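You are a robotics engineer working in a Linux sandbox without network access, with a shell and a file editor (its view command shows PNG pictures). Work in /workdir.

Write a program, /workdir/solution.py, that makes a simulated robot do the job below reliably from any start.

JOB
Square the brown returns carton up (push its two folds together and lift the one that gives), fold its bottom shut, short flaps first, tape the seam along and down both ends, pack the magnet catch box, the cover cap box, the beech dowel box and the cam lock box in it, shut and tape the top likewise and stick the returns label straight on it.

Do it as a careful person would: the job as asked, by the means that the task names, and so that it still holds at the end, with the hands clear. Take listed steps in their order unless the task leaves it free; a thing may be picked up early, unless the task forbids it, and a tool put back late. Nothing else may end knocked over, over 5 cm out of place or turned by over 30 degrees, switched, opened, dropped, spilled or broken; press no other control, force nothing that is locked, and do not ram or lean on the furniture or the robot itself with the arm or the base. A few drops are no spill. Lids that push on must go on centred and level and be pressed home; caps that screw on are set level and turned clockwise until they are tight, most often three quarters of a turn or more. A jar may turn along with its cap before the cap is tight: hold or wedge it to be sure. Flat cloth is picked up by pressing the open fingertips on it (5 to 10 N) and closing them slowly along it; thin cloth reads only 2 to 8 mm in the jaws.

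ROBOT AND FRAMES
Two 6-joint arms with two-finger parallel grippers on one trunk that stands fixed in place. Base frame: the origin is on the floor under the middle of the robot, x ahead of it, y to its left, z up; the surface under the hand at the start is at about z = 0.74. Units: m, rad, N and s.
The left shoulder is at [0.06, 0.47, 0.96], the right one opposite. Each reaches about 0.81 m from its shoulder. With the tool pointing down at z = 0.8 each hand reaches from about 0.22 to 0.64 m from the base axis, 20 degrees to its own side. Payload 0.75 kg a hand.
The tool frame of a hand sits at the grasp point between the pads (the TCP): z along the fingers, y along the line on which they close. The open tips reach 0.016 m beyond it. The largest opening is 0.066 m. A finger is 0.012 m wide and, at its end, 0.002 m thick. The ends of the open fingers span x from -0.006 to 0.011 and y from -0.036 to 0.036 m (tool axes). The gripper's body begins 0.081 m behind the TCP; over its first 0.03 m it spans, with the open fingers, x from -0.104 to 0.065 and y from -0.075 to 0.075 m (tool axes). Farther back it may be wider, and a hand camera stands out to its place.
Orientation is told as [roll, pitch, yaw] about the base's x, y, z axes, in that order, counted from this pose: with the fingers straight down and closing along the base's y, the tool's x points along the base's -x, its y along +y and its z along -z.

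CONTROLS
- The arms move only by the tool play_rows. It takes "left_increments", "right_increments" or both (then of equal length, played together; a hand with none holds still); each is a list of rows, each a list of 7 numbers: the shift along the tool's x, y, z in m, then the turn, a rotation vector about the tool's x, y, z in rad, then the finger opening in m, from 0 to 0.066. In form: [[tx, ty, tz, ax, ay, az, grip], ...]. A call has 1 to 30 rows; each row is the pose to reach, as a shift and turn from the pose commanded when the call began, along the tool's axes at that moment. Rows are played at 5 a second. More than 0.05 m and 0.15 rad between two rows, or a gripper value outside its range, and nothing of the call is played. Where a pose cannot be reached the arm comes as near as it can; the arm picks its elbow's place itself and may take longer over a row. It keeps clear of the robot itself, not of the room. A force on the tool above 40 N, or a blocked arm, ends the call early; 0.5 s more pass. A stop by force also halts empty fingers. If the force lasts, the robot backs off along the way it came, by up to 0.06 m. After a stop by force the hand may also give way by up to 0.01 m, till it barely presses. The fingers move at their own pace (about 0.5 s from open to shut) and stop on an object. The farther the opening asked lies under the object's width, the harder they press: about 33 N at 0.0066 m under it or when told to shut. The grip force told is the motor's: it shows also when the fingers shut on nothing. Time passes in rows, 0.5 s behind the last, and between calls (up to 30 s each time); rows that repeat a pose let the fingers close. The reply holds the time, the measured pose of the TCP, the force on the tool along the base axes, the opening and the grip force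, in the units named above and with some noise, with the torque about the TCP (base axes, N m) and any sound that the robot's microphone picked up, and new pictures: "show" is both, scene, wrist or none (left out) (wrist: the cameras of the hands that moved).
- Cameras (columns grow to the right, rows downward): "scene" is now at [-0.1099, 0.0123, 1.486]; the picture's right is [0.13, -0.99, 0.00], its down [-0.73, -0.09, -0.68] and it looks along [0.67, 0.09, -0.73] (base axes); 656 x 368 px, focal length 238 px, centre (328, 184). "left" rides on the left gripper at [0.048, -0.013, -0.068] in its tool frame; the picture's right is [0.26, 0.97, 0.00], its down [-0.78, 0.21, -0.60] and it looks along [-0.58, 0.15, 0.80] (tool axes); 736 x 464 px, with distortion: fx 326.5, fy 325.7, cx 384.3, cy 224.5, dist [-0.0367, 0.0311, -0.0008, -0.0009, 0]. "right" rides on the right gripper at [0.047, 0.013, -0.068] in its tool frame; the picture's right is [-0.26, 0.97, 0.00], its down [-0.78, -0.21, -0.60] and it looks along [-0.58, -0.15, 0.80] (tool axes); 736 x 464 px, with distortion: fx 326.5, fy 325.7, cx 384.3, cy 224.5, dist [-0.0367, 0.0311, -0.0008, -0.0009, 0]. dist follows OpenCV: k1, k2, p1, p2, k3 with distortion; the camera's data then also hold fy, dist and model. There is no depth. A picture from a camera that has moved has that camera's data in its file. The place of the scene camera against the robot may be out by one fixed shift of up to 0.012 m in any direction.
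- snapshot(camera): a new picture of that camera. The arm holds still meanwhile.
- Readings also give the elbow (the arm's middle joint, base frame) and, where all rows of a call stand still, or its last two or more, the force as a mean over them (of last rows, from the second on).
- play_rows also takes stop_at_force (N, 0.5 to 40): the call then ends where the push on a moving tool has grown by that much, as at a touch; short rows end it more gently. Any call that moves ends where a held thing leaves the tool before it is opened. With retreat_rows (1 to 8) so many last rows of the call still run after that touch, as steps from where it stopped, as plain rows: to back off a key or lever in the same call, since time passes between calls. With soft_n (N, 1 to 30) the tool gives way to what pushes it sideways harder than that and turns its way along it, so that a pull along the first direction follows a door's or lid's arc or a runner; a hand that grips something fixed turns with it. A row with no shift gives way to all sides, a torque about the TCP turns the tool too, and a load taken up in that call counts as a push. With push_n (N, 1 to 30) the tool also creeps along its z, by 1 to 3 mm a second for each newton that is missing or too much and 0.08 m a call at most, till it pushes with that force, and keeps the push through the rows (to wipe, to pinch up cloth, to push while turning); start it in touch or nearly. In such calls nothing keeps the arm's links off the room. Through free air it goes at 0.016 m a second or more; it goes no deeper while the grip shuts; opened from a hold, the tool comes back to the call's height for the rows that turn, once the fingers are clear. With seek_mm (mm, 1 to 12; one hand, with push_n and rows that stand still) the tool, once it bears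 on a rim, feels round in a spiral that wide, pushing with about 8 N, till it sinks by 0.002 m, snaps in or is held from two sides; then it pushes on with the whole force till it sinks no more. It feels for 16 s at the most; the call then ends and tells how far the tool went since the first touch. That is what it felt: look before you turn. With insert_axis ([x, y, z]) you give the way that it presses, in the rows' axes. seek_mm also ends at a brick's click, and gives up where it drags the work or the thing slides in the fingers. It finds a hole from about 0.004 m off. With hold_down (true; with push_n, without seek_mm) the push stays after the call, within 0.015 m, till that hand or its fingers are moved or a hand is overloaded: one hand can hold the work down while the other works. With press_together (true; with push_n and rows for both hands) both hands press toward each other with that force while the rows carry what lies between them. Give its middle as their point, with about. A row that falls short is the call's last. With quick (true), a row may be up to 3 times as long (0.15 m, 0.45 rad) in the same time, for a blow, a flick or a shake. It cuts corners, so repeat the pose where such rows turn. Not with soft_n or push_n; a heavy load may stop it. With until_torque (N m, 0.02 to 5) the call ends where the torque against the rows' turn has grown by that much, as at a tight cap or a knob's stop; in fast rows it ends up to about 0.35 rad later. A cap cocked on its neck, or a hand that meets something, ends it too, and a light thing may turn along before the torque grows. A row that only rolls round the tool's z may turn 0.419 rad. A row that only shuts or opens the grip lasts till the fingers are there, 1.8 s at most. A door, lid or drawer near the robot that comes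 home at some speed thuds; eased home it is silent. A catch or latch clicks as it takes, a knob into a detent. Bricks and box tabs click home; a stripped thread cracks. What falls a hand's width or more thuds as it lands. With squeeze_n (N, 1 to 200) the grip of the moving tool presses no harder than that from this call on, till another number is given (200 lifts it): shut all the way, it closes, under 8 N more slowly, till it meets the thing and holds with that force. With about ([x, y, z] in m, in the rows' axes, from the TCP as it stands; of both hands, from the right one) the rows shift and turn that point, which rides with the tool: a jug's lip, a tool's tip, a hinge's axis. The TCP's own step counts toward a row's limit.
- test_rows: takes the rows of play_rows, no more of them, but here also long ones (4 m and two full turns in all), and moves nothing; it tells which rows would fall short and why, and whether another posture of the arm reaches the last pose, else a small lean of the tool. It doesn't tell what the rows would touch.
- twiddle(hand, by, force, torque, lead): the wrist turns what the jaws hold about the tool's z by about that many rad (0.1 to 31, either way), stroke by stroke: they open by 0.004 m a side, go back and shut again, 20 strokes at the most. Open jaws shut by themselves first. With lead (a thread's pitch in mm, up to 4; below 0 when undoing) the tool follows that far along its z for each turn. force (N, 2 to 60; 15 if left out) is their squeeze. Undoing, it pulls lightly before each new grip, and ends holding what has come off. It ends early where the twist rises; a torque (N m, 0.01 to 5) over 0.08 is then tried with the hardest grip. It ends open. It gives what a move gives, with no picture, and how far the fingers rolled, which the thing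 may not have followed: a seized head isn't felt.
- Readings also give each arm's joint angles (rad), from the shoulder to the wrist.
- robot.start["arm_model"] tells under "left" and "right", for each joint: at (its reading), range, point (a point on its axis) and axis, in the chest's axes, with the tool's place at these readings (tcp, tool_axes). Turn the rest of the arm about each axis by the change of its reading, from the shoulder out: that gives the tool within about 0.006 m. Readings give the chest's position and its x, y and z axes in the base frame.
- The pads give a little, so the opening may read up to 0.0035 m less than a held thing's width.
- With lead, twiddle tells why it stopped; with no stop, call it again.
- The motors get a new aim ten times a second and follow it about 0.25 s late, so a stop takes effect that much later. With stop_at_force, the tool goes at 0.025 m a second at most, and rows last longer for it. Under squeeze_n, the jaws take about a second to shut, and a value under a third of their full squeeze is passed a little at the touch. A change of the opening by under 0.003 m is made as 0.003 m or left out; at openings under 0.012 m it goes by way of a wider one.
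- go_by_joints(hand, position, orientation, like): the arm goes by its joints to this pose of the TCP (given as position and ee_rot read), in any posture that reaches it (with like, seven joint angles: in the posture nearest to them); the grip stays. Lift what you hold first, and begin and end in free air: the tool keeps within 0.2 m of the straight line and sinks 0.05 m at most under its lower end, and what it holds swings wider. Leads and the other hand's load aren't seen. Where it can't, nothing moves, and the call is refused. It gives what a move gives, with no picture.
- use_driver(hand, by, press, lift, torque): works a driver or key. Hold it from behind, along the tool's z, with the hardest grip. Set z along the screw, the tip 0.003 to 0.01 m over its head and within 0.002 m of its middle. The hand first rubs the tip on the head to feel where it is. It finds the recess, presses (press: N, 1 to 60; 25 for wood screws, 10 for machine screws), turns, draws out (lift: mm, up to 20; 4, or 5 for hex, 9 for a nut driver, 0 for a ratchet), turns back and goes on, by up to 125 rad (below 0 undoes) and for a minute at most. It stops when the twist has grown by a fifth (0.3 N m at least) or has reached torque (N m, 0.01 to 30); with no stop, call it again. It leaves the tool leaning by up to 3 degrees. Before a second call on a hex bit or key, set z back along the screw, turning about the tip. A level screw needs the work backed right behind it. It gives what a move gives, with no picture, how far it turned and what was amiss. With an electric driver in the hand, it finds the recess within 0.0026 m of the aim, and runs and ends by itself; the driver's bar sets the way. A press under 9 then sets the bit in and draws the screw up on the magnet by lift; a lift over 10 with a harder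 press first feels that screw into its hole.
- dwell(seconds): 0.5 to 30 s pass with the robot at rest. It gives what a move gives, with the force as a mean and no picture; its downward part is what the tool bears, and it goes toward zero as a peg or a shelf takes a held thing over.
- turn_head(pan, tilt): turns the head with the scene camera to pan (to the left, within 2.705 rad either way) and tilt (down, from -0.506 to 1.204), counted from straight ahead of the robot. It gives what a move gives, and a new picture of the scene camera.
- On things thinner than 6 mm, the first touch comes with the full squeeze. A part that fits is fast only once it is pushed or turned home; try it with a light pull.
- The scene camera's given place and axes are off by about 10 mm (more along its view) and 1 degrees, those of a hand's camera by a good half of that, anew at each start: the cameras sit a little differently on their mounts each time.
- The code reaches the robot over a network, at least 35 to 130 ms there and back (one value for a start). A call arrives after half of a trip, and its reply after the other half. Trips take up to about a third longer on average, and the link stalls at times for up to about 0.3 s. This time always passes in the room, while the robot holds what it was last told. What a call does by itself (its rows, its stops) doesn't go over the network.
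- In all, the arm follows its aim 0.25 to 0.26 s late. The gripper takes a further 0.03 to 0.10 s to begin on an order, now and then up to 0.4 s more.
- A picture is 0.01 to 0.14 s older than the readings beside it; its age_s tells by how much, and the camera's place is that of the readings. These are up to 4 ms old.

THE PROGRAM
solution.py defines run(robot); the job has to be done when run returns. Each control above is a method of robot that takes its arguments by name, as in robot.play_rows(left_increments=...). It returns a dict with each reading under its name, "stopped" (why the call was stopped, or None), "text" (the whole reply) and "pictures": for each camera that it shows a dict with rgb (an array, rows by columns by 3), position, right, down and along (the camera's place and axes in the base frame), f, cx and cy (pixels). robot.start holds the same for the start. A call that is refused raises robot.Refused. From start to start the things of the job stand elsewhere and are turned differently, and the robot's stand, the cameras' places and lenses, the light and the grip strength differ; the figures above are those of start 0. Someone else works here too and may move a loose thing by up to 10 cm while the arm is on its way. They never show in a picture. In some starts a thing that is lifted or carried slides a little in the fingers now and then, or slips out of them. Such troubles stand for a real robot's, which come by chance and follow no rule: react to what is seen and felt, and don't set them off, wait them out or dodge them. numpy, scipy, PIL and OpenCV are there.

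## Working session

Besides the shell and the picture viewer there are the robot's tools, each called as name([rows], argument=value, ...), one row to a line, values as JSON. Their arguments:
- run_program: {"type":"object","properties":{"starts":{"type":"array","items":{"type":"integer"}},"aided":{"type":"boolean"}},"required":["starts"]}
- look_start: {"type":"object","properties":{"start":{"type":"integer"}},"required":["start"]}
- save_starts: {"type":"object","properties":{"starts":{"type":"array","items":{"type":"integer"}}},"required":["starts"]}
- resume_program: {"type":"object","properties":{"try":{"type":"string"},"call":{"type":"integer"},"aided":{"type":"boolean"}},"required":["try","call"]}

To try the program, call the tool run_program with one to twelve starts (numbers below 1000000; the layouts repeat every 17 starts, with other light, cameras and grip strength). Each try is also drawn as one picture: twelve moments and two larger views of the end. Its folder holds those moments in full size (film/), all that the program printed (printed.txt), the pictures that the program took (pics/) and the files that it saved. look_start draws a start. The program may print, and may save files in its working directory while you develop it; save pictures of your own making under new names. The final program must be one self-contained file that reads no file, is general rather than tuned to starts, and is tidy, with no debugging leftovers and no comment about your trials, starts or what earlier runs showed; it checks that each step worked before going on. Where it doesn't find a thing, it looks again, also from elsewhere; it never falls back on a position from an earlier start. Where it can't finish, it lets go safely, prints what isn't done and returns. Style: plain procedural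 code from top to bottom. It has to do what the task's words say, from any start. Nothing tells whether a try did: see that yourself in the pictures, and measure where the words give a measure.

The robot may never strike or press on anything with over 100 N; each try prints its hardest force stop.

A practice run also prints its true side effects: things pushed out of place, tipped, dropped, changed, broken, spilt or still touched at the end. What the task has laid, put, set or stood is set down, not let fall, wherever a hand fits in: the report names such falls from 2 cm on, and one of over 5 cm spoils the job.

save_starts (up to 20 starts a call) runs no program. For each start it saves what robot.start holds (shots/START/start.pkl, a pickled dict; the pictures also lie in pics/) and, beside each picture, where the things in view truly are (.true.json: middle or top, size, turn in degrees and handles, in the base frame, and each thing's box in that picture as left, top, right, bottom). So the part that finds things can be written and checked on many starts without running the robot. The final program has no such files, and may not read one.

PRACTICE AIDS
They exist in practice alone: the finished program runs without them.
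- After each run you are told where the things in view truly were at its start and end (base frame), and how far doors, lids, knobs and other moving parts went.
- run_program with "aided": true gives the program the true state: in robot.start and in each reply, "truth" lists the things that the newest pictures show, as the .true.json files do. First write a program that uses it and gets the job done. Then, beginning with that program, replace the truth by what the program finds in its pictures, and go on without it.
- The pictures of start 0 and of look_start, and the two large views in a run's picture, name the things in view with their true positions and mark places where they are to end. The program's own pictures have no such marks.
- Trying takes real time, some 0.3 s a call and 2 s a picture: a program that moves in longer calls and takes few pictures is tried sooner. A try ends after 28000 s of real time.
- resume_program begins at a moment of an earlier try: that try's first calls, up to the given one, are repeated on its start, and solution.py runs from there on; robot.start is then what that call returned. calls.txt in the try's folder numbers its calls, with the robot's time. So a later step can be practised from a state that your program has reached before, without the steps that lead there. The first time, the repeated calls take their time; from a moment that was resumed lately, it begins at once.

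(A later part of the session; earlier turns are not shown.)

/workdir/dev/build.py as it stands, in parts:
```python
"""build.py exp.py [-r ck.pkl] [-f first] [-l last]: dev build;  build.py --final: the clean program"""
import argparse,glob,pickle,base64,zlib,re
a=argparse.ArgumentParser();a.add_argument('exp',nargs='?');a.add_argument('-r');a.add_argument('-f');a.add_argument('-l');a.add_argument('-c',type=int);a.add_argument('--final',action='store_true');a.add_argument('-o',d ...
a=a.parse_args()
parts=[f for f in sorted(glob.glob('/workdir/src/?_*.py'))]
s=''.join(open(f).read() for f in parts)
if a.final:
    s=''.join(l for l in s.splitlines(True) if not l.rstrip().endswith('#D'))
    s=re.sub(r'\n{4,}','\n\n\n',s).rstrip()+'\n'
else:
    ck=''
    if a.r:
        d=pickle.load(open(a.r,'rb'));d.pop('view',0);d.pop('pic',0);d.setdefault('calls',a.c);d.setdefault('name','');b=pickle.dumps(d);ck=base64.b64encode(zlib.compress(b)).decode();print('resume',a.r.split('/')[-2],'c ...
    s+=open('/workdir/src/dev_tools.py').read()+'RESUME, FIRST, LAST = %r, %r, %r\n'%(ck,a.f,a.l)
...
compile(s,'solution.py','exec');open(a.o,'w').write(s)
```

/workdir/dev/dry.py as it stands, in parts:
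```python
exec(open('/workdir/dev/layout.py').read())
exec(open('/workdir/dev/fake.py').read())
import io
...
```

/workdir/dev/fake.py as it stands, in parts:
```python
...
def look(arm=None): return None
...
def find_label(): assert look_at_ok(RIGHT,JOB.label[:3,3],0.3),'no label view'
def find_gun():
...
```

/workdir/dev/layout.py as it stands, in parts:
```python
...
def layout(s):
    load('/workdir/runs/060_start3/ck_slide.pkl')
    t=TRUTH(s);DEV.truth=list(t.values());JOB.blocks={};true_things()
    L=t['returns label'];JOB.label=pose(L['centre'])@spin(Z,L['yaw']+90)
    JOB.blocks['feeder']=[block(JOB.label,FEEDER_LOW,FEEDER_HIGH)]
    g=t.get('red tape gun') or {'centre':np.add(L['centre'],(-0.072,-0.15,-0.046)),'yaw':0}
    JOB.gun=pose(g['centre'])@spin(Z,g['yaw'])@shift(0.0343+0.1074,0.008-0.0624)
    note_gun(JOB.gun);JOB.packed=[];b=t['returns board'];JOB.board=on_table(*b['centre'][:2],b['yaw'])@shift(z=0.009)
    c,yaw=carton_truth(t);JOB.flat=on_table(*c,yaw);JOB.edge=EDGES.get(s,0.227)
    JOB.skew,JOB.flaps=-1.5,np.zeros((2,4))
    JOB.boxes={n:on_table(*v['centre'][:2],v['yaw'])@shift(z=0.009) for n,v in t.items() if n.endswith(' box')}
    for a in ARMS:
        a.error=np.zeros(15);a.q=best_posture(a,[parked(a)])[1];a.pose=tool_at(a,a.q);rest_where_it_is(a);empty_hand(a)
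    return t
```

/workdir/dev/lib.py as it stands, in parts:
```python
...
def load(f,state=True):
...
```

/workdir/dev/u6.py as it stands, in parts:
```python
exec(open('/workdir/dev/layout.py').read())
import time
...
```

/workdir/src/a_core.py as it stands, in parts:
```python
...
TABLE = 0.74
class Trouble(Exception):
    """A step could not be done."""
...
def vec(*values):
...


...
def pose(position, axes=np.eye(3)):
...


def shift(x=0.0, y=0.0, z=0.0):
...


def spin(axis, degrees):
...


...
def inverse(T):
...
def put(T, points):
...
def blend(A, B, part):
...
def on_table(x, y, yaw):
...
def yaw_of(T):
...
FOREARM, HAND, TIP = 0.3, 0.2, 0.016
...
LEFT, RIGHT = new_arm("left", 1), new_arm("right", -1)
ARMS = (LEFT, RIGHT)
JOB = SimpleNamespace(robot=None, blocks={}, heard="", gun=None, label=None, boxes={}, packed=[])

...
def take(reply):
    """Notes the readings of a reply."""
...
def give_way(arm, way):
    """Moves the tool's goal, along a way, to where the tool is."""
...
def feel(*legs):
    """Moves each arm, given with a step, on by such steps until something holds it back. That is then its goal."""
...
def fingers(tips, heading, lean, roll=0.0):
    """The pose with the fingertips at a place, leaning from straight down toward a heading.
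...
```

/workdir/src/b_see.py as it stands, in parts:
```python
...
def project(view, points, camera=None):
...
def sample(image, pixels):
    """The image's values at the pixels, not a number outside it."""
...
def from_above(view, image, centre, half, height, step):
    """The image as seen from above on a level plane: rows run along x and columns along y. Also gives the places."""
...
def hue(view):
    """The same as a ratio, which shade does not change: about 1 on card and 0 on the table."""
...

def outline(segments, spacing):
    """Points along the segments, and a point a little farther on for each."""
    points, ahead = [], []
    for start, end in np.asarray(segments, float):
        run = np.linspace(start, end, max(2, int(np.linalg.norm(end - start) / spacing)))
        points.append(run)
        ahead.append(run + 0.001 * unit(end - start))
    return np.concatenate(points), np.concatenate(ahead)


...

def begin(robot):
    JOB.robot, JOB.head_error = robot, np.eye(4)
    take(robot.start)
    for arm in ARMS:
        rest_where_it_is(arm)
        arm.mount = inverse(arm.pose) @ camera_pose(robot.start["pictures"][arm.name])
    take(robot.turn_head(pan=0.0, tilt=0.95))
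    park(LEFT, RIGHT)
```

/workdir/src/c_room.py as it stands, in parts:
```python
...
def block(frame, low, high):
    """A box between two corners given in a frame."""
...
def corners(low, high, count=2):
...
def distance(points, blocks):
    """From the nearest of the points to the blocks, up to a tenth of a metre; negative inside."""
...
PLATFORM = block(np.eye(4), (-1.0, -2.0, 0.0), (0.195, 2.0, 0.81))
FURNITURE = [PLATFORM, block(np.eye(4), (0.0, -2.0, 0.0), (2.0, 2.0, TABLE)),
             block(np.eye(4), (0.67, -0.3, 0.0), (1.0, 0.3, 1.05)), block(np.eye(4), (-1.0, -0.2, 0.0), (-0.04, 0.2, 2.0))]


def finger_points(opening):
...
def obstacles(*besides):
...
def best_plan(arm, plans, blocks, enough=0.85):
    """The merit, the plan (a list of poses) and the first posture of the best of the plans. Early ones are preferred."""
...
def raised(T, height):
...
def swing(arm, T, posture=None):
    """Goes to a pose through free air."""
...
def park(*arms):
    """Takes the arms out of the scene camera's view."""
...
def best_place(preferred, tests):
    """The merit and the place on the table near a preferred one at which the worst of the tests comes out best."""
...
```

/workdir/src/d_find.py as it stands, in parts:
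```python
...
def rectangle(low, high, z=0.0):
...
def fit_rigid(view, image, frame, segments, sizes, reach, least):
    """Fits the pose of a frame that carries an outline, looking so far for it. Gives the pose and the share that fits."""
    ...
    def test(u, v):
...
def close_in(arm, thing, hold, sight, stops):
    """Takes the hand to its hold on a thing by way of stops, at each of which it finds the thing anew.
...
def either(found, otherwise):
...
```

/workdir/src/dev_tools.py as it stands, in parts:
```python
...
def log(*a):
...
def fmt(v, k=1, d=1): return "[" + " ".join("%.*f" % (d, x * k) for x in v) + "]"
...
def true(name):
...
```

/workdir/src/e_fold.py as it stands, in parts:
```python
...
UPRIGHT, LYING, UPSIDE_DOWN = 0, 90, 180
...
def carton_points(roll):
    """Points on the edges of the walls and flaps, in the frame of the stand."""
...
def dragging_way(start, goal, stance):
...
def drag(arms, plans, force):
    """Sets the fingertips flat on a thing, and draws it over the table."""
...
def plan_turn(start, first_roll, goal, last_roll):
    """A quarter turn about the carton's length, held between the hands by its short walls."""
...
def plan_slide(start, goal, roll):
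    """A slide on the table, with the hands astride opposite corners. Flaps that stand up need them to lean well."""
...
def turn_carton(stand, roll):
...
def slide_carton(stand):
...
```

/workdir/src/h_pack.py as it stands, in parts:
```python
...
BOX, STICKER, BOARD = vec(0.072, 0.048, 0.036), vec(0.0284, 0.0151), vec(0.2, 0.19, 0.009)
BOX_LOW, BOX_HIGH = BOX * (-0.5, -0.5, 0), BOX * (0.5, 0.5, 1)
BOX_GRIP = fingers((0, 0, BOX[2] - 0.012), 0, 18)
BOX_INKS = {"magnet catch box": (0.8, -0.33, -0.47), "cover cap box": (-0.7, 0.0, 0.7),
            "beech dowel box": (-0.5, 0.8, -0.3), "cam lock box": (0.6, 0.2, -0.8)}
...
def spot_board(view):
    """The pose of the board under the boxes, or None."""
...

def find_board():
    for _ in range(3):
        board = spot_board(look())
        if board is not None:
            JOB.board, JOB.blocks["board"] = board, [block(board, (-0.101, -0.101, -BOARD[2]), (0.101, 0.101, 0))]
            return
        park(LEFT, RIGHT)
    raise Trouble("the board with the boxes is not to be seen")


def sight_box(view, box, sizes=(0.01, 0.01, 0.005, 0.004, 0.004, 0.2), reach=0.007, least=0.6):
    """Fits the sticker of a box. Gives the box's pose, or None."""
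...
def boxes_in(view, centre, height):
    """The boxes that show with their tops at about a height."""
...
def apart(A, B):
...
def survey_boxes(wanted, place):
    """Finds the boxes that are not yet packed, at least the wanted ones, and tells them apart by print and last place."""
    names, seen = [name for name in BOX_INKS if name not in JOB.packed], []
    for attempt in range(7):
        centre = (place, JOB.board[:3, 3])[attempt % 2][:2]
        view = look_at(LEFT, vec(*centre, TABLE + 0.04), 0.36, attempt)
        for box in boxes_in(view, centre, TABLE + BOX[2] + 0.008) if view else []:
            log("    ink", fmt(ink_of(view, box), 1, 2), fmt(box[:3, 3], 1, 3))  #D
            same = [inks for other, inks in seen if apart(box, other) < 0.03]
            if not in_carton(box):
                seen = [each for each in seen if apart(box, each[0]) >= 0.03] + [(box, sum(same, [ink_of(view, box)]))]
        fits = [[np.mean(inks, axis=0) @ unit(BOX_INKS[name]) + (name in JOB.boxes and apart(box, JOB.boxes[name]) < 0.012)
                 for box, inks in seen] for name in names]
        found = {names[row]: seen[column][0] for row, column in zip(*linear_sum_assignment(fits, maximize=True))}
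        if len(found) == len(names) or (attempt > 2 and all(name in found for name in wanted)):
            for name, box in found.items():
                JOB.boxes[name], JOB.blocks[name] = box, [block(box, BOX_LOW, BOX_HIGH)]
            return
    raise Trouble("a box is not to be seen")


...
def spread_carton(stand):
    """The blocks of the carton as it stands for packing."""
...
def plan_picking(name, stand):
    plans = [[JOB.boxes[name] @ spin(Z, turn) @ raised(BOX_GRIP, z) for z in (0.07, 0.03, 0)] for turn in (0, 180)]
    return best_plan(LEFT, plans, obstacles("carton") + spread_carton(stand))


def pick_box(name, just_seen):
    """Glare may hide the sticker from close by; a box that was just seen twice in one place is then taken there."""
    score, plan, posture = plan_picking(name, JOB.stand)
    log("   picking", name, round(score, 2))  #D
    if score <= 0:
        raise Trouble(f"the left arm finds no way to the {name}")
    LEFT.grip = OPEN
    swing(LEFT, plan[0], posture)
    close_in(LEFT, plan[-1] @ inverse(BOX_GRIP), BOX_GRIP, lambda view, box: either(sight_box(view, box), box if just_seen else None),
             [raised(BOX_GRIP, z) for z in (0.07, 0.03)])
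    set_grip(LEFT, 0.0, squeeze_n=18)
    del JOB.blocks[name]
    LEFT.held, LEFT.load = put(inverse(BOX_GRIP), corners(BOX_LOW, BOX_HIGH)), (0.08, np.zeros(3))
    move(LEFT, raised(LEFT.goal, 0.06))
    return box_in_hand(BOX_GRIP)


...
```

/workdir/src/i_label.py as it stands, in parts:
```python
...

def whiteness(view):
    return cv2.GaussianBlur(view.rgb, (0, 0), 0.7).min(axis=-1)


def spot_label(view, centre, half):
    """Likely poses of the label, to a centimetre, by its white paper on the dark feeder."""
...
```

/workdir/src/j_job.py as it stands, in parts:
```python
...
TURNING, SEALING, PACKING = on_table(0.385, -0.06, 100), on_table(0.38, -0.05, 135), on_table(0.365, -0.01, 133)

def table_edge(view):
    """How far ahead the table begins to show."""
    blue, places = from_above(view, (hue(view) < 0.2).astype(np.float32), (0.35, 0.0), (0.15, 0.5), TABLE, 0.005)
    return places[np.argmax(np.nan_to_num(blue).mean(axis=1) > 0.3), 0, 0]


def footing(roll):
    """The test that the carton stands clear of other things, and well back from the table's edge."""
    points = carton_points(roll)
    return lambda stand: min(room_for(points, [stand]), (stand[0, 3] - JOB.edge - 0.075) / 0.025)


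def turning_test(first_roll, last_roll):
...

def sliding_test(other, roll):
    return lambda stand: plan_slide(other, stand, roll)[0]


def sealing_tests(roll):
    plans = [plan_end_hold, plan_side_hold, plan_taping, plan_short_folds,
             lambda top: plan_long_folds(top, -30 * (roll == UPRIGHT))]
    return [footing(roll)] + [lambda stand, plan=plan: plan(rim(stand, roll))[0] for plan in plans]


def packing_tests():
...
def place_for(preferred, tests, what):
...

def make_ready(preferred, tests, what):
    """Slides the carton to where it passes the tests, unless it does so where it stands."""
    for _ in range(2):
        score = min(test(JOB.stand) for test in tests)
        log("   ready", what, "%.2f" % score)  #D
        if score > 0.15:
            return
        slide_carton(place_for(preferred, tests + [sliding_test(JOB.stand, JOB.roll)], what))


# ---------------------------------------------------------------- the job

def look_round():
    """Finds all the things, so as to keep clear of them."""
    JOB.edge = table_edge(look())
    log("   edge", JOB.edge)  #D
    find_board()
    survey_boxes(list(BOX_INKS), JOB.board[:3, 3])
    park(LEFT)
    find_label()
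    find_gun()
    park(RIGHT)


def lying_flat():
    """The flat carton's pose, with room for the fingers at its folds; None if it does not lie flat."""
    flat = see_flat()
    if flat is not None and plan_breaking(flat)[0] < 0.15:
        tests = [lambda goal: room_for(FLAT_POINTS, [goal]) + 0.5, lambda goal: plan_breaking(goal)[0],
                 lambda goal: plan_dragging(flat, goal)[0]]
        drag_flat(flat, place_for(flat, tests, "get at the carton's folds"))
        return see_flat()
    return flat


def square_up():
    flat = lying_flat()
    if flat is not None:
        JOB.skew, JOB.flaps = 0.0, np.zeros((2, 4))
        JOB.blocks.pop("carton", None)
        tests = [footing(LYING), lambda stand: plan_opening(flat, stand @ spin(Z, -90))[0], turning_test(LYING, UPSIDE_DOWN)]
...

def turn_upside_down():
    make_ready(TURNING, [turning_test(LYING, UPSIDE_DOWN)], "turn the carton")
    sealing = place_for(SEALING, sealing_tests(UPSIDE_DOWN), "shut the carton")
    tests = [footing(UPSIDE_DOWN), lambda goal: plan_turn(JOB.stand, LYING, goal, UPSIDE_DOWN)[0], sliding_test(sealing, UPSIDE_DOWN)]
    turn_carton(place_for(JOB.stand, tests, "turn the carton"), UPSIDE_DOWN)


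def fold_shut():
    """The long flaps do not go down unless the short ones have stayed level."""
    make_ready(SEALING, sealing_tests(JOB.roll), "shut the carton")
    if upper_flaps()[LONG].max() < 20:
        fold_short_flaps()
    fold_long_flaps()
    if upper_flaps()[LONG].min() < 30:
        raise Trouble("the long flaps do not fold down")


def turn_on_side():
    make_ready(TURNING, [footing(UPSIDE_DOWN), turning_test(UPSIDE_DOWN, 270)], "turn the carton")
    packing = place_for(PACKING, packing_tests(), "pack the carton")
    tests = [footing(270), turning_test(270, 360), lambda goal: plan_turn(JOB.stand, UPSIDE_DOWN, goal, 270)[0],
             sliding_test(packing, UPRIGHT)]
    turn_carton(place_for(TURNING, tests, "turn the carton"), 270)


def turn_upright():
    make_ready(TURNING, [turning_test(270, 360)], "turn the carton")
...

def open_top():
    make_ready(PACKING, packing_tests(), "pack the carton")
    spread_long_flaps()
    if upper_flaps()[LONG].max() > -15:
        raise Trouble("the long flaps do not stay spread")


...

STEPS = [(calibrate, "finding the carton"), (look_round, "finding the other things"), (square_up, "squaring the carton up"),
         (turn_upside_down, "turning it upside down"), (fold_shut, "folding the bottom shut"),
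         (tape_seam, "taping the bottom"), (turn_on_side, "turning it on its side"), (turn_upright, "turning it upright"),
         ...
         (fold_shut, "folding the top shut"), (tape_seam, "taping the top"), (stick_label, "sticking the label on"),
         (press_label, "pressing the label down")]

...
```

```bash
cd /workdir; python3 - <<'EOF'
p='/workdir/src/c_room.py';s=open(p).read()
s=s.replace('''FURNITURE = [PLATFORM, block(np.eye(4), (0.0, -2.0, 0.0), (2.0, 2.0, TABLE)),
             block(np.eye(4), (0.67, -0.3, 0.0), (1.0, 0.3, 1.05)), block(np.eye(4), (-1.0, -0.2, 0.0), (-0.04, 0.2, 2.0))]
''','''FURNITURE = [PLATFORM, block(np.eye(4), (0.0, -2.0, 0.0), (2.0, 2.0, TABLE)), block(np.eye(4), (-1.0, -0.2, 0.0), (-0.04, 0.2, 2.0))]
''')
open(p,'w').write(s)

p='/workdir/src/b_see.py';s=open(p).read()
s=s.replace('''    park(LEFT, RIGHT)
''' if False else '''    take(robot.turn_head(pan=0.0, tilt=0.95))
    park(LEFT, RIGHT)
''','''    take(robot.turn_head(pan=0.0, tilt=0.95))
    park(LEFT, RIGHT)
    measure_table(look())
''')
s=s.replace('''def begin(robot):''','''def measure_table(view):
    """Notes how far ahead the table begins to show, and where the white instruction card stands on it."""
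    def first_row(image, middle, share):
        rows, places = from_above(view, image.astype(np.float32), (middle, 0.0), (0.15, 0.35), TABLE, 0.005)
        return places[np.argmax(np.nan_to_num(rows).mean(axis=1) > share), 0, 0]

    light = whiteness(view)
    JOB.edge = first_row(hue(view) < 0.2, 0.35, 0.2)
    card = np.clip(first_row(light > 0.6 * np.percentile(light, 99), 0.8, 0.22) - 0.04, 0.67, 0.77)
    log("   edge", JOB.edge, "card", card)  #D
    JOB.blocks["card"] = [block(np.eye(4), (card, -0.35, 0.0), (1.1, 0.35, 1.05))]


def begin(robot):''')
s=s.replace('''def outline(segments, spacing):''','''def whiteness(view):
    return cv2.GaussianBlur(view.rgb, (0, 0), 0.7).min(axis=-1)


def outline(segments, spacing):''')
open(p,'w').write(s)

p='/workdir/src/i_label.py';s=open(p).read()
s=s.replace('''def whiteness(view):
    return cv2.GaussianBlur(view.rgb, (0, 0), 0.7).min(axis=-1)


''','')
open(p,'w').write(s)

p='/workdir/src/h_pack.py';s=open(p).read()
s=s.replace('''def find_board():
    for _ in range(3):
        board = spot_board(look())
        if board is not None:
            JOB.board, JOB.blocks["board"] = board, [block(board, (-0.101, -0.101, -BOARD[2]), (0.101, 0.101, 0))]
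            return
        park(LEFT, RIGHT)
    raise Trouble("the board with the boxes is not to be seen")
''','''def board_blocks(board):
    return [block(board, (-0.1, -0.1, -BOARD[2]), (0.1, 0.1, 0))]


def note_board(board):
    JOB.board, JOB.blocks["board"] = board, board_blocks(board)


def find_board():
    for _ in range(3):
        view = look()
        board = spot_board(view)
        if board is not None:
            note_board(board)
            return view
        park(LEFT, RIGHT)
    raise Trouble("the board with the boxes is not to be seen")


def sight_board(view):
    """Fits the board's outline, and notes its pose where that fits well."""
    fits = [fit_rigid(view, hue(view), JOB.board @ spin(Z, turn), rectangle(-BOARD[:2] / 2, BOARD[:2] / 2),
                      (0.02, 0.02, 0.002, 0.003, 0.003, 0.1), 0.02, 0.15) for turn in (0, 90)]
    board, share = max(fits, key=lambda each: each[1])
    log("    board fit %.2f" % share, fmt(board[:3, 3], 1, 3), round(yaw_of(board)))  #D
    if share > 0.6:
        note_board(on_table(*board[:2, 3], yaw_of(board)) @ shift(z=BOARD[2]))


def plan_board_drag(move_by):
    """The left hand's fingertips on the board, in the lane between the boxes."""
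    boxes = [each for name in BOX_INKS for each in JOB.blocks.get(name, [])]
    stances = [fingers((0, 0, 0), heading, 3) for heading in range(-90, 270, 90)]
    stances = [T for T in stances if distance(put(JOB.board @ T, finger_points(0.05)), boxes) > 0.002]
    return best_plan(LEFT, [dragging_way(JOB.board, pose(move_by) @ JOB.board, T) for T in stances], obstacles(*BOX_INKS))


def drag_board(move_by):
    score, plan, posture = plan_board_drag(move_by)
    log("   board drag", fmt(move_by, 1000, 0), round(score, 2))  #D
    if score <= 0:
        raise Trouble("the left arm finds no way to move the board")
    LEFT.grip = 0.05
    swing(LEFT, raised(plan[0], 0.02), posture)
    drag([LEFT], [plan], 10)
    find_board()
''')
s=s.replace('''        for box in boxes_in(view, centre, TABLE + BOX[2] + 0.008) if view else []:
''','''        if view is None:
            continue
        sight_board(view)
        for box in boxes_in(view, centre, TABLE + BOX[2] + 0.008):
''')
s=s.replace('''    plans = [[JOB.boxes[name] @ spin(Z, turn) @ raised(BOX_GRIP, z) for z in (0.07, 0.03, 0)] for turn in (0, 180)]
    return best_plan(LEFT, plans, obstacles("carton") + spread_carton(stand))
''','''    """The way down to a box. The fingers may come a little askew, since they square the box as they shut."""
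    plans = [[JOB.boxes[name] @ spin(Z, turn + twist) @ raised(BOX_GRIP, z) for z in (0.07, 0.03, 0)]
             for twist in (0, 5, -5, 9, -9) for turn in (0, 180)]
    return best_plan(LEFT, plans, obstacles("carton") + spread_carton(stand), 0.4)
''')
s=s.replace('''    close_in(LEFT, plan[-1] @ inverse(BOX_GRIP), BOX_GRIP, lambda view, box: either(sight_box(view, box), box if just_seen else None),
             [raised(BOX_GRIP, z) for z in (0.07, 0.03)])
''','''    *stops, hold = (inverse(JOB.boxes[name]) @ T for T in plan)
    close_in(LEFT, JOB.boxes[name], hold, lambda view, box: either(sight_box(view, box), box if just_seen else None), stops)
''')
open(p,'w').write(s)

p='/workdir/src/j_job.py';s=open(p).read()
a=s.index('def table_edge');b=s.index('def footing')
s=s[:a]+s[b:]
s=s.replace("JOB.edge - 0.075) / 0.025","JOB.edge - 0.065) / 0.025")
a=s.index('def sliding_test');b=s.index('def sealing_tests')
s=s[:a]+'''def sliding_test(roll, other=None):
    """The test that the carton can be slid to another stand, or else swivelled a little."""
    return lambda stand: plan_slide(stand, either(other, stand @ spin(Z, 12)), roll)[0]


'''+s[b:]
a=s.index('def make_ready');b=s.index('def lying_flat')
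s=s[:a]+'''def make_ready(preferred, tests, what):
    """Slides the carton, in one or two goes, to where it passes the tests, unless it does so where it stands."""
    for _ in range(3):
        score = min(test(JOB.stand) for test in tests)
        log("   ready", what, "%.2f" % score)  #D
        if score > 0.15:
            return
        goal = place_for(preferred, tests, what)
        if score > 0 and min(test(goal) for test in tests) < score + 0.1:
            return
        if plan_slide(JOB.stand, goal, JOB.roll)[0] < 0.1:
            legs = [lambda stand: plan_slide(JOB.stand, stand, JOB.roll)[0], sliding_test(JOB.roll, goal)]
            slide_carton(place_for(blend(JOB.stand, goal, 0.5), [footing(JOB.roll)] + legs, "slide the carton"))
        slide_carton(goal)


# ---------------------------------------------------------------- the job

def look_round():
    """Finds all the things, so as to keep clear of them."""
    find_board()
    survey_boxes(list(BOX_INKS), JOB.board[:3, 3])
    park(LEFT)
    find_label()
    find_gun()
    park(RIGHT)


def make_room():
    """Draws the board with the boxes aside for a while, if it stands where the carton has to be packed."""
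    JOB.skew, JOB.flaps = 0.0, np.zeros((2, 4))
    if JOB.board_home is None and best_place(PACKING, packing_tests())[0] < 0.2:
        view = find_board()
        survey_boxes(list(BOX_INKS), JOB.board[:3, 3])

        def worth(move_by):
            moved = put(pose(move_by) @ JOB.board, corners((-0.1, -0.1, -BOARD[2]), (0.1, 0.1, -BOARD[2]), 20)[::20])
            new = moved[np.abs(put(inverse(JOB.board), moved)[:, :2]).max(axis=1) > 0.115]
            return min(np.mean(sample(hue(view), project(view, new)) < 0.2), 0.85) + min(plan_board_drag(move_by)[0], 0.2)

        home = JOB.board
        drag_board(max((0.07 * spin(Z, heading)[:3, 0] for heading in (70, 90, 50, 110)), key=worth))
        JOB.board_home = home
        survey_boxes(list(BOX_INKS), JOB.board[:3, 3])
        park(LEFT)


def put_board_back():
    for _ in range(3 * (JOB.board_home is not None)):
        find_board()
        if apart(JOB.board, JOB.board_home) < 0.025:
            return
        drag_board((JOB.board_home - JOB.board)[:3, 3])


'''+s[b:]
a=s.index('def turn_upside_down');b=s.index('def fold_shut')
s=s[:a]+'''def turn_over(roll, *later_tests):
    """Gives the carton a quarter turn, to a place that suits what comes later."""
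    first = JOB.roll
    if first != roll % 360:
        make_ready(TURNING, [footing(first), turning_test(first, roll)], "turn the carton")
        tests = [footing(roll), lambda goal: plan_turn(JOB.stand, first, goal, roll)[0], *later_tests]
        turn_carton(place_for(TURNING, tests, "turn the carton"), roll)


def turn_upside_down():
    turn_over(UPSIDE_DOWN, sliding_test(UPSIDE_DOWN))


'''+s[b:]
a=s.index('def turn_on_side');b=s.index('def open_top')
s=s[:a]+'''def turn_on_side():
    turn_over(270, turning_test(270, 360), sliding_test(UPRIGHT))


def turn_upright():
    turn_over(360, sliding_test(UPRIGHT))


'''+s[b:]
s=s.replace('''    make_ready(SEALING, sealing_tests(JOB.roll), "shut the carton")
''','''    tests, points = sealing_tests(JOB.roll), carton_points(JOB.roll)
    if JOB.packed and JOB.board_home is not None:
        tests.append(lambda stand: distance(put(stand, points), board_blocks(JOB.board_home)) / 0.015 + 0.5)
    make_ready(SEALING, tests, "shut the carton")
''')
s=s.replace('''(look_round, "finding the other things"), (square_up''','''(look_round, "finding the other things"),
         (make_room, "making room"), (square_up''')
s=s.replace('''(press_label, "pressing the label down")]''','''(press_label, "pressing the label down"), (put_board_back, "putting the board back")]''')
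open(p,'w').write(s)
p='/workdir/src/a_core.py';s=open(p).read()
s=s.replace("boxes={}, packed=[])","boxes={}, packed=[], board_home=None)")
open(p,'w').write(s)

p='/workdir/dev/layout.py';s=open(p).read()
s=s.replace("    JOB.skew,JOB.flaps=-1.5","    JOB.board_home=None;JOB.blocks['card']=[block(np.eye(4),(JOB.edge+0.47,-0.35,0.0),(1.1,0.35,1.05))]\n    JOB.skew,JOB.flaps=-1.5")
open(p,'w').write(s)
p='/workdir/dev/fake.py';s=open(p).read()
s+='''def feel(*legs): pass
def between_tips(): 
    v=put(LEFT.pose,TIP*Z)-put(RIGHT.pose,TIP*Z)
    return v*(1-0.05*(v[2]<-0.045))
def find_board(): return SimpleNamespace(rgb=np.tile(vec(50,70,120).astype('float32'),(368,656,1)),camera=load('/workdir/runs/074_start3/v023s_look_round.pkl',False).camera,lens=np.array([[238,0,328],[0,238,184],[0,0,1.]]),distortion=np.zeros(5))
_db=drag_board
def drag_board(m):
    _db(m);note_board(pose(m)@JOB.board)
    for n in JOB.boxes:
        if n in JOB.blocks: JOB.boxes[n]=pose(m)@JOB.boxes[n];JOB.blocks[n]=[block(JOB.boxes[n],BOX_LOW,BOX_HIGH)]
'''
open(p,'w').write(s)
EOF
grep -n "BOX_GRIP" src/h_pack.py; cat > dev/u9.py <<'EOF'
exec(open('/workdir/dev/lib.py').read())
for f in sorted(glob.glob('/workdir/runs/074_start*/v02[5-9]l*')):
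    v=load(f);print(true('returns board')['centre'],true('returns board')['yaw'],end='');sight_board(v)
EOF
python3 dev/u9.py
```

```text
8:BOX_GRIP = fingers((0, 0, BOX[2] - 0.012), 0, 18)
146:def plan_packing(stand, slot, hold=BOX_GRIP):
167:    plans = [[JOB.boxes[name] @ spin(Z, turn + twist) @ raised(BOX_GRIP, z) for z in (0.07, 0.03, 0)]
184:    LEFT.held, LEFT.load = put(inverse(BOX_GRIP), corners(BOX_LOW, BOX_HIGH)), (0.08, np.zeros(3))
186:    return box_in_hand(BOX_GRIP)
196:    boxes = [T @ inverse(BOX_GRIP) for T in plan]
[0.392, 0.272, 0.744] -33.0    board fit 0.98 [0.383 0.272 0.754] 147
[0.392, 0.272, 0.744] -33.0    board fit 0.98 [0.383 0.272 0.755] 147
[0.392, 0.272, 0.744] -33.0    board fit 0.99 [0.383 0.272 0.755] 147
[0.392, 0.272, 0.744] -33.0    board fit 0.99 [0.384 0.272 0.756] 147
[0.392, 0.272, 0.744] -33.0    board fit 0.99 [0.384 0.272 0.756] 147
[0.381, 0.289, 0.744] 159.0    board fit 0.83 [0.377 0.289 0.756] 159
[0.381, 0.289, 0.744] 159.0    board fit 0.90 [0.377 0.289 0.756] 159
[0.381, 0.289, 0.744] 159.0    board fit 1.00 [0.377 0.290 0.757] 159
```

```bash
cd /workdir; export OMP_NUM_THREADS=1; (timeout 570 python3 dev/dry.py 8 10 13 0 1 2 3 4 > dev/o1.txt 2>&1 & timeout 570 python3 dev/dry.py 14 12 5 6 7 9 11 15 16 > dev/o2.txt 2>&1; wait); sort -n dev/o1.txt dev/o2.txt
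```

```text
0 ok t=840 cpu 33
1 ok t=825 cpu 33
2 ok t=848 cpu 31
3 ok t=830 cpu 32
4 ok t=890 cpu 53
5 ok t=835 cpu 48
6 ok t=851 cpu 17
7 ok t=822 cpu 32
8 ok t=914 cpu 36
9 ok t=839 cpu 35
10 ok t=864 cpu 110
11 ok t=865 cpu 88
12 ok t=820 cpu 53
13 ok t=881 cpu 21
14 ok t=873 cpu 17
15 ok t=807 cpu 44
16 ok t=840 cpu 22
```

```bash
cd /workdir
python3 dev/build.py; cat > dev/sm <<'EOF'
#!/bin/bash
# sm run: steps reached and troubles of every start
for d in /workdir/runs/$1_start*; do echo "## $(basename $d): $(grep '^== ' $d/log.txt | tail -1 | cut -c4-50)"; awk '/^== /{s=$2} /TROUBLE|LOST|FAILED|WRONG/{print "  " s ":" $0}' $d/log.txt | sed 's/ (the readings are from after.*//; s/  */ /g' | cut -c1-${2:-170}; done
EOF
chmod +x dev/sm
```

```text
(no output)
```

run_program(starts=[3,0,8,14], aided=true)

```text
start 3: the program ran to its end; ended at 541 s after 303 calls; force stops 0; side effects: none; picture: runs/076_start3/film.png
truly, at the start (base frame, m): brown returns carton middle [0.41, 0.005, 0.742], turned -90.0 degrees; magnet catch box middle [0.447, 0.315, 0.767], turned 159.0 degrees; brown returns carton inside top [0.365, 0.005, 0.818], turned -90.0 degrees; cover cap box middle [0.35, 0.353, 0.767], turned 159.0 degrees; beech dowel box middle [0.412, 0.225, 0.767], turned 159.0 degrees; cam lock box middle [0.315, 0.263, 0.767], turned 159.0 degrees; returns label middle [0.514, -0.335, 0.815], turned -90.0 degrees; returns board middle [0.381, 0.289, 0.744], turned 159.0 degrees; brown returns carton back bottom flap middle [0.321, -0.145, 0.751], turned to 0.0 degrees (shut 90.0, open 0.0); brown returns carton front bottom flap middle [0.321, 0.005, 0.742], turned to 0.0 degrees (shut 90.0, open 0.0); brown returns carton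 back wall middle [0.41, -0.145, 0.751], turned to 178.0 degrees (shut 90.0, open 0.0); brown returns carton left bottom flap middle [0.325, 0.035, 0.748], turned to 0.0 degrees (shut 90.0, open 0.0); brown returns carton left wall middle [0.41, 0.035, 0.748], turned to 2.0 degrees (shut 90.0, open 0.0); brown returns carton back top flap middle [0.499, -0.145, 0.751], turned to 0.0 degrees (shut 90.0, open 0.0); brown returns carton front top flap middle [0.499, 0.005, 0.742], turned to 0.0 degrees (shut 90.0, open 0.0); brown returns carton left top flap middle [0.495, 0.035, 0.748], turned to 0.0 degrees (shut 90.0, open 0.0)
truly, at the end (base frame, m): brown returns carton middle [0.38, -0.1, 0.895], turned -100.0 degrees; magnet catch box middle [0.447, 0.315, 0.767], turned 159.0 degrees; brown returns carton inside top [0.424, -0.108, 0.819], turned -100.0 degrees; cover cap box middle [0.35, 0.353, 0.767], turned 159.0 degrees; beech dowel box middle [0.412, 0.225, 0.767], turned 159.0 degrees; cam lock box middle [0.315, 0.263, 0.767], turned 159.0 degrees; returns label middle [0.514, -0.335, 0.815], turned -90.0 degrees; brown returns carton right bottom flap middle [0.412, -0.178, 0.818], turned to 92.2 degrees (shut 90.0, open 0.0); brown returns carton front bottom flap middle [0.43, -0.109, 0.857], turned to 90.3 degrees (shut 90.0, open 0.0); brown returns carton right wall middle [0.361, -0.208, 0.819], turned to 88.2 degrees (shut 90.0, open 0.0); brown returns carton left top flap middle [0.315, 0.017, 0.818], turned to 0.7 degrees (shut 90.0, open 0.0); brown returns carton front top flap middle [0.295, -0.085, 0.881], turned to 21.4 degrees (shut 90.0, open 0.0); label feeder middle [0.54, -0.335, 0.777], turned -90.0 degrees; brown returns carton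 left wall middle [0.398, 0.003, 0.818], turned to 88.2 degrees (shut 90.0, open 0.0); brown returns carton back bottom flap middle [0.429, -0.114, 0.78], turned to 90.4 degrees (shut 90.0, open 0.0); brown returns carton left bottom flap middle [0.437, -0.043, 0.82], turned to 90.9 degrees (shut 90.0, open 0.0)
truly, parts that move: brown returns carton back bottom flap turns from 90 (shut) to 0 (open) degrees: 0 at the start, -2.9 to 90.5 on the way, 90.4 at the end; brown returns carton front bottom flap turns from 90 (shut) to 0 (open) degrees: 0 at the start, -3.4 to 90.4 on the way, 90.3 at the end; brown returns carton back wall turns from 90 (shut) to 0 (open) degrees: 178 at the start, 45 to 178 on the way, 91.8 at the end; brown returns carton left bottom flap turns from 90 (shut) to 0 (open) degrees: 0 at the start, 0 to 154.5 on the way, 90.9 at the end; brown returns carton left wall turns from 90 (shut) to 0 (open) degrees: 2 at the start, 2 to 135 on the way, 88.2 at the end; brown returns carton back top flap turns from 90 (shut) to 0 (open) degrees: 0 at the start, -0.6 to 5.2 on the way, 1.1 at the end; brown returns carton front top flap turns from 90 (shut) to 0 (open) degrees: 0 at the start, 0 to 39.9 on the way, 21.4 at the end; brown returns carton left top flap turns from 90 (shut) to 0 (open) degrees: 0 at the start, 0 to 0.7 on the way, 0.7 at the end
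FAILED <run_path>.Trouble: a pose is out of reach

start 0: the program ran to its end; ended at 308 s after 201 calls; force stops 0; side effects: none; picture: runs/076_start0/film.png
truly, at the start (base frame, m): brown returns carton middle [0.39, -0.04, 0.742], turned -88.0 degrees; magnet catch box middle [0.322, 0.259, 0.767], turned -33.0 degrees; brown returns carton inside top [0.346, -0.042, 0.818], turned -88.0 degrees; cover cap box middle [0.409, 0.203, 0.767], turned -33.0 degrees; beech dowel box middle [0.374, 0.34, 0.767], turned -33.0 degrees; cam lock box middle [0.461, 0.284, 0.767], turned -33.0 degrees; returns label middle [0.514, -0.385, 0.815], turned -90.0 degrees; brown returns carton front bottom flap middle [0.301, -0.044, 0.742], turned to 0.0 degrees (shut 90.0, open 0.0); brown returns carton left bottom flap middle [0.304, -0.013, 0.748], turned to 0.0 degrees (shut 90.0, open 0.0); brown returns carton back bottom flap middle [0.307, -0.193, 0.751], turned to 0.0 degrees (shut 90.0, open 0.0); brown returns carton left wall middle [0.389, -0.01, 0.748], turned to 2.0 degrees (shut 90.0, open 0.0); brown returns carton back wall middle [0.396, -0.19, 0.751], turned to 178.0 degrees (shut 90.0, open 0.0); brown returns carton front top flap middle [0.479, -0.037, 0.742], turned to 0.0 degrees (shut 90.0, open 0.0); brown returns carton left top flap middle [0.474, -0.007, 0.748], turned to 0.0 degrees (shut 90.0, open 0.0); brown returns carton back top flap middle [0.484, -0.187, 0.751], turned to 0.0 degrees (shut 90.0, open 0.0); returns board middle [0.392, 0.272, 0.744], turned -33.0 degrees
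truly, at the end (base frame, m): magnet catch box middle [0.322, 0.259, 0.767], turned -33.0 degrees; brown returns carton inside top [0.338, -0.033, 0.818], turned -94.0 degrees; cover cap box middle [0.409, 0.203, 0.767], turned -33.0 degrees; beech dowel box middle [0.374, 0.34, 0.767], turned -33.0 degrees; cam lock box middle [0.461, 0.284, 0.767], turned -33.0 degrees; returns label middle [0.514, -0.385, 0.815], turned -90.0 degrees; red tape gun middle [0.419, -0.545, 0.769], turned -8.0 degrees; returns board middle [0.392, 0.272, 0.744], turned -33.0 degrees; brown returns carton right wall middle [0.371, -0.216, 0.744], turned to 2.0 degrees (shut 90.0, open 0.0); label feeder middle [0.54, -0.385, 0.777], turned -90.0 degrees; brown returns carton back bottom flap middle [0.284, -0.18, 0.751], turned to 0.0 degrees (shut 90.0, open 0.0); brown returns carton back wall middle [0.373, -0.186, 0.751], turned to 178.0 degrees (shut 90.0, open 0.0); brown returns carton right top flap middle [0.455, -0.221, 0.744], turned to -0.0 degrees (shut 90.0, open 0.0); brown returns carton back top flap middle [0.461, -0.192, 0.751], turned to 0.0 degrees (shut 90.0, open 0.0)
truly, parts that move: brown returns carton front bottom flap turns from 90 (shut) to 0 (open) degrees: 0 at the start, 0 to 0.1 on the way, 0.1 at the end; brown returns carton left bottom flap turns from 90 (shut) to 0 (open) degrees: 0 at the start, 0 to 0.4 on the way, 0.2 at the end; brown returns carton back bottom flap turns from 90 (shut) to 0 (open) degrees: 0 at the start, 0 to 0 on the way, 0 at the end; brown returns carton left wall turns from 90 (shut) to 0 (open) degrees: 2 at the start, 2 to 2 on the way, 2 at the end; brown returns carton back wall turns from 90 (shut) to 0 (open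) degrees: 178 at the start, 178 to 178 on the way, 178 at the end; brown returns carton front top flap turns from 90 (shut) to 0 (open) degrees: 0 at the start, 0 to 0 on the way, 0 at the end; brown returns carton left top flap turns from 90 (shut) to 0 (open) degrees: 0 at the start, 0 to 0 on the way, 0 at the end; brown returns carton back top flap turns from 90 (shut) to 0 (open) degrees: 0 at the start, 0 to 0 on the way, 0 at the end
FAILED <run_path>.Trouble: the carton does not stay square

start 8: the program ran to its end; ended at 629 s after 366 calls; force stops 0; side effects: none; picture: runs/076_start8/film.png
truly, at the start (base frame, m): brown returns carton middle [0.401, -0.129, 0.742], turned -96.0 degrees; magnet catch box middle [0.298, 0.171, 0.767], turned -44.0 degrees; brown returns carton inside top [0.357, -0.125, 0.818], turned -96.0 degrees; cover cap box middle [0.373, 0.1, 0.767], turned -44.0 degrees; beech dowel box middle [0.365, 0.241, 0.767], turned -44.0 degrees; cam lock box middle [0.44, 0.169, 0.767], turned -44.0 degrees; returns label middle [0.527, -0.41, 0.815], turned -103.0 degrees; brown returns carton back wall middle [0.386, -0.278, 0.751], turned to 178.0 degrees (shut 90.0, open 0.0); brown returns carton back bottom flap middle [0.298, -0.27, 0.751], turned to 0.0 degrees (shut 90.0, open 0.0); brown returns carton back top flap middle [0.475, -0.287, 0.751], turned to 0.0 degrees (shut 90.0, open 0.0); brown returns carton left wall middle [0.404, -0.099, 0.748], turned to 2.0 degrees (shut 90.0, open 0.0); brown returns carton front bottom flap middle [0.313, -0.12, 0.742], turned to 0.0 degrees (shut 90.0, open 0.0); brown returns carton front top flap middle [0.489, -0.138, 0.742], turned to 0.0 degrees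 (shut 90.0, open 0.0); brown returns carton left bottom flap middle [0.319, -0.091, 0.748], turned to 0.0 degrees (shut 90.0, open 0.0); returns board middle [0.369, 0.17, 0.744], turned -44.0 degrees; brown returns carton left top flap middle [0.488, -0.107, 0.748], turned to 0.0 degrees (shut 90.0, open 0.0)
truly, at the end (base frame, m): brown returns carton middle [0.315, -0.148, 0.866], turned -74.0 degrees; magnet catch box middle [0.315, 0.221, 0.767], turned -47.0 degrees; brown returns carton inside top [0.389, -0.128, 0.911], turned -74.0 degrees; cover cap box middle [0.386, 0.146, 0.767], turned -47.0 degrees; beech dowel box middle [0.392, 0.296, 0.767], turned -45.0 degrees; cam lock box middle [0.466, 0.22, 0.767], turned -54.0 degrees; returns label middle [0.527, -0.41, 0.815], turned -103.0 degrees; brown returns carton right wall middle [0.419, -0.233, 0.866], turned to 87.8 degrees (shut 90.0, open 0.0); brown returns carton right bottom flap middle [0.41, -0.196, 0.912], turned to 92.6 degrees (shut 90.0, open 0.0); brown returns carton right top flap middle [0.418, -0.233, 0.782], turned to -0.0 degrees (shut 90.0, open 0.0); brown returns carton front bottom flap middle [0.352, -0.138, 0.917], turned to 90.0 degrees (shut 90.0, open 0.0); label feeder middle [0.552, -0.416, 0.777], turned -103.0 degrees; brown returns carton back bottom flap middle [0.428, -0.123, 0.917], turned to 90.4 degrees (shut 90.0, open 0.0); brown returns carton front top flap middle [0.315, -0.148, 0.778], turned to -0.9 degrees (shut 90.0, open 0.0); brown returns carton back wall middle [0.465, -0.112, 0.866], turned to 92.2 degrees (shut 90.0, open 0.0); red tape gun middle [0.416, -0.6, 0.769], turned 5.0 degrees
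truly, parts that move: brown returns carton back wall turns from 90 (shut) to 0 (open) degrees: 178 at the start, 45 to 178 on the way, 92.2 at the end; brown returns carton back bottom flap turns from 90 (shut) to 0 (open) degrees: 0 at the start, -4.4 to 90.5 on the way, 90.4 at the end; brown returns carton back top flap turns from 90 (shut) to 0 (open) degrees: 0 at the start, -2.3 to 7.9 on the way, 1.1 at the end; brown returns carton left wall turns from 90 (shut) to 0 (open) degrees: 2 at the start, 2 to 135 on the way, 87.8 at the end; brown returns carton front bottom flap turns from 90 (shut) to 0 (open) degrees: 0 at the start, -5.4 to 90.4 on the way, 90 at the end; brown returns carton front top flap turns from 90 (shut) to 0 (open) degrees: 0 at the start, -2.9 to 4.3 on the way, -0.9 at the end; brown returns carton left bottom flap turns from 90 (shut) to 0 (open) degrees: 0 at the start, 0 to 154.2 on the way, 91.4 at the end; brown returns carton left top flap turns from 90 (shut) to 0 (open) degrees: 0 at the start, 0 to 0 on the way, 0 at the end
FAILED <run_path>.Trouble: a pose is out of reach

start 14: the program ran to its end; ended at 515 s after 295 calls; force stops 0; side effects: returns back bottom is still touched; returns front bottom is still touched; returns gun is still touched; picture: runs/076_start14/film.png
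truly, at the start (base frame, m): brown returns carton middle [0.439, -0.075, 0.742], turned -109.0 degrees; magnet catch box middle [0.431, 0.14, 0.767], turned -4.0 degrees; brown returns carton inside top [0.397, -0.06, 0.818], turned -109.0 degrees; cover cap box middle [0.535, 0.132, 0.767], turned -4.0 degrees; beech dowel box middle [0.439, 0.236, 0.767], turned -4.0 degrees; cam lock box middle [0.543, 0.228, 0.767], turned -4.0 degrees; returns label middle [0.558, -0.411, 0.815], turned -84.0 degrees; brown returns carton left bottom flap middle [0.369, -0.018, 0.748], turned to 0.0 degrees (shut 90.0, open 0.0); brown returns carton front bottom flap middle [0.356, -0.045, 0.742], turned to 0.0 degrees (shut 90.0, open 0.0); returns board middle [0.487, 0.184, 0.744], turned -4.0 degrees; brown returns carton back bottom flap middle [0.306, -0.186, 0.751], turned to 0.0 degrees (shut 90.0, open 0.0); brown returns carton left wall middle [0.45, -0.046, 0.748], turned to 2.0 degrees (shut 90.0, open 0.0); brown returns carton back wall middle [0.39, -0.216, 0.751], turned to 178.0 degrees (shut 90.0, open 0.0); brown returns carton back top flap middle [0.473, -0.246, 0.751], turned to 0.0 degrees (shut 90.0, open 0.0); brown returns carton left top flap middle [0.53, -0.074, 0.748], turned to 0.0 degrees (shut 90.0, open 0.0); brown returns carton front top flap middle [0.523, -0.104, 0.742], turned to 0.0 degrees (shut 90.0, open 0.0)
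truly, at the end (base frame, m): brown returns carton middle [0.316, -0.097, 0.867], turned -47.0 degrees; magnet catch box middle [0.449, 0.185, 0.767], turned -3.0 degrees; brown returns carton inside top [0.372, -0.045, 0.912], turned -47.0 degrees; cover cap box middle [0.553, 0.179, 0.767], turned -3.0 degrees; beech dowel box middle [0.455, 0.294, 0.767], turned 2.0 degrees; cam lock box middle [0.561, 0.287, 0.767], turned -6.0 degrees; returns label middle [0.558, -0.411, 0.815], turned -84.0 degrees; brown returns carton left bottom flap middle [0.326, 0.004, 0.912], turned to 92.3 degrees (shut 90.0, open 0.0); red tape gun middle [0.506, -0.198, 1.016], turned 149.0 degrees; brown returns carton left wall middle [0.3, 0.032, 0.866], turned to 88.9 degrees (shut 90.0, open 0.0); brown returns carton back bottom flap middle [0.402, -0.02, 0.918], turned to 90.5 degrees (shut 90.0, open 0.0); brown returns carton front bottom flap middle [0.344, -0.071, 0.918], turned to 89.8 degrees (shut 90.0, open 0.0); brown returns carton back wall middle [0.43, 0.006, 0.867], turned to 91.1 degrees (shut 90.0, open 0.0); brown returns carton left top flap middle [0.301, 0.032, 0.781], turned to 0.0 degrees (shut 90.0, open 0.0); brown returns carton back top flap middle [0.431, 0.005, 0.778], turned to 0.8 degrees (shut 90.0, open 0.0); brown returns carton front top flap middle [0.317, -0.098, 0.778], turned to 0.7 degrees (shut 90.0, open 0.0)
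truly, parts that move: brown returns carton left bottom flap turns from 90 (shut) to 0 (open) degrees: 0 at the start, 0 to 154.7 on the way, 92.3 at the end; brown returns carton front bottom flap turns from 90 (shut) to 0 (open) degrees: 0 at the start, -3.4 to 90.4 on the way, 89.8 at the end; brown returns carton back bottom flap turns from 90 (shut) to 0 (open) degrees: 0 at the start, -3.6 to 90.5 on the way, 90.5 at the end; brown returns carton left wall turns from 90 (shut) to 0 (open) degrees: 2 at the start, 2 to 135 on the way, 88.9 at the end; brown returns carton back wall turns from 90 (shut) to 0 (open) degrees: 178 at the start, 45 to 178 on the way, 91.1 at the end; brown returns carton back top flap turns from 90 (shut) to 0 (open) degrees: 0 at the start, 0 to 2.5 on the way, 0.8 at the end; brown returns carton left top flap turns from 90 (shut) to 0 (open) degrees: 0 at the start, 0 to 0 on the way, 0 at the end; brown returns carton front top flap turns from 90 (shut) to 0 (open) degrees: 0 at the start, -1.6 to 0.9 on the way, 0.7 at the end
FAILED <run_path>.Trouble: the tape does not stick to the carton
```

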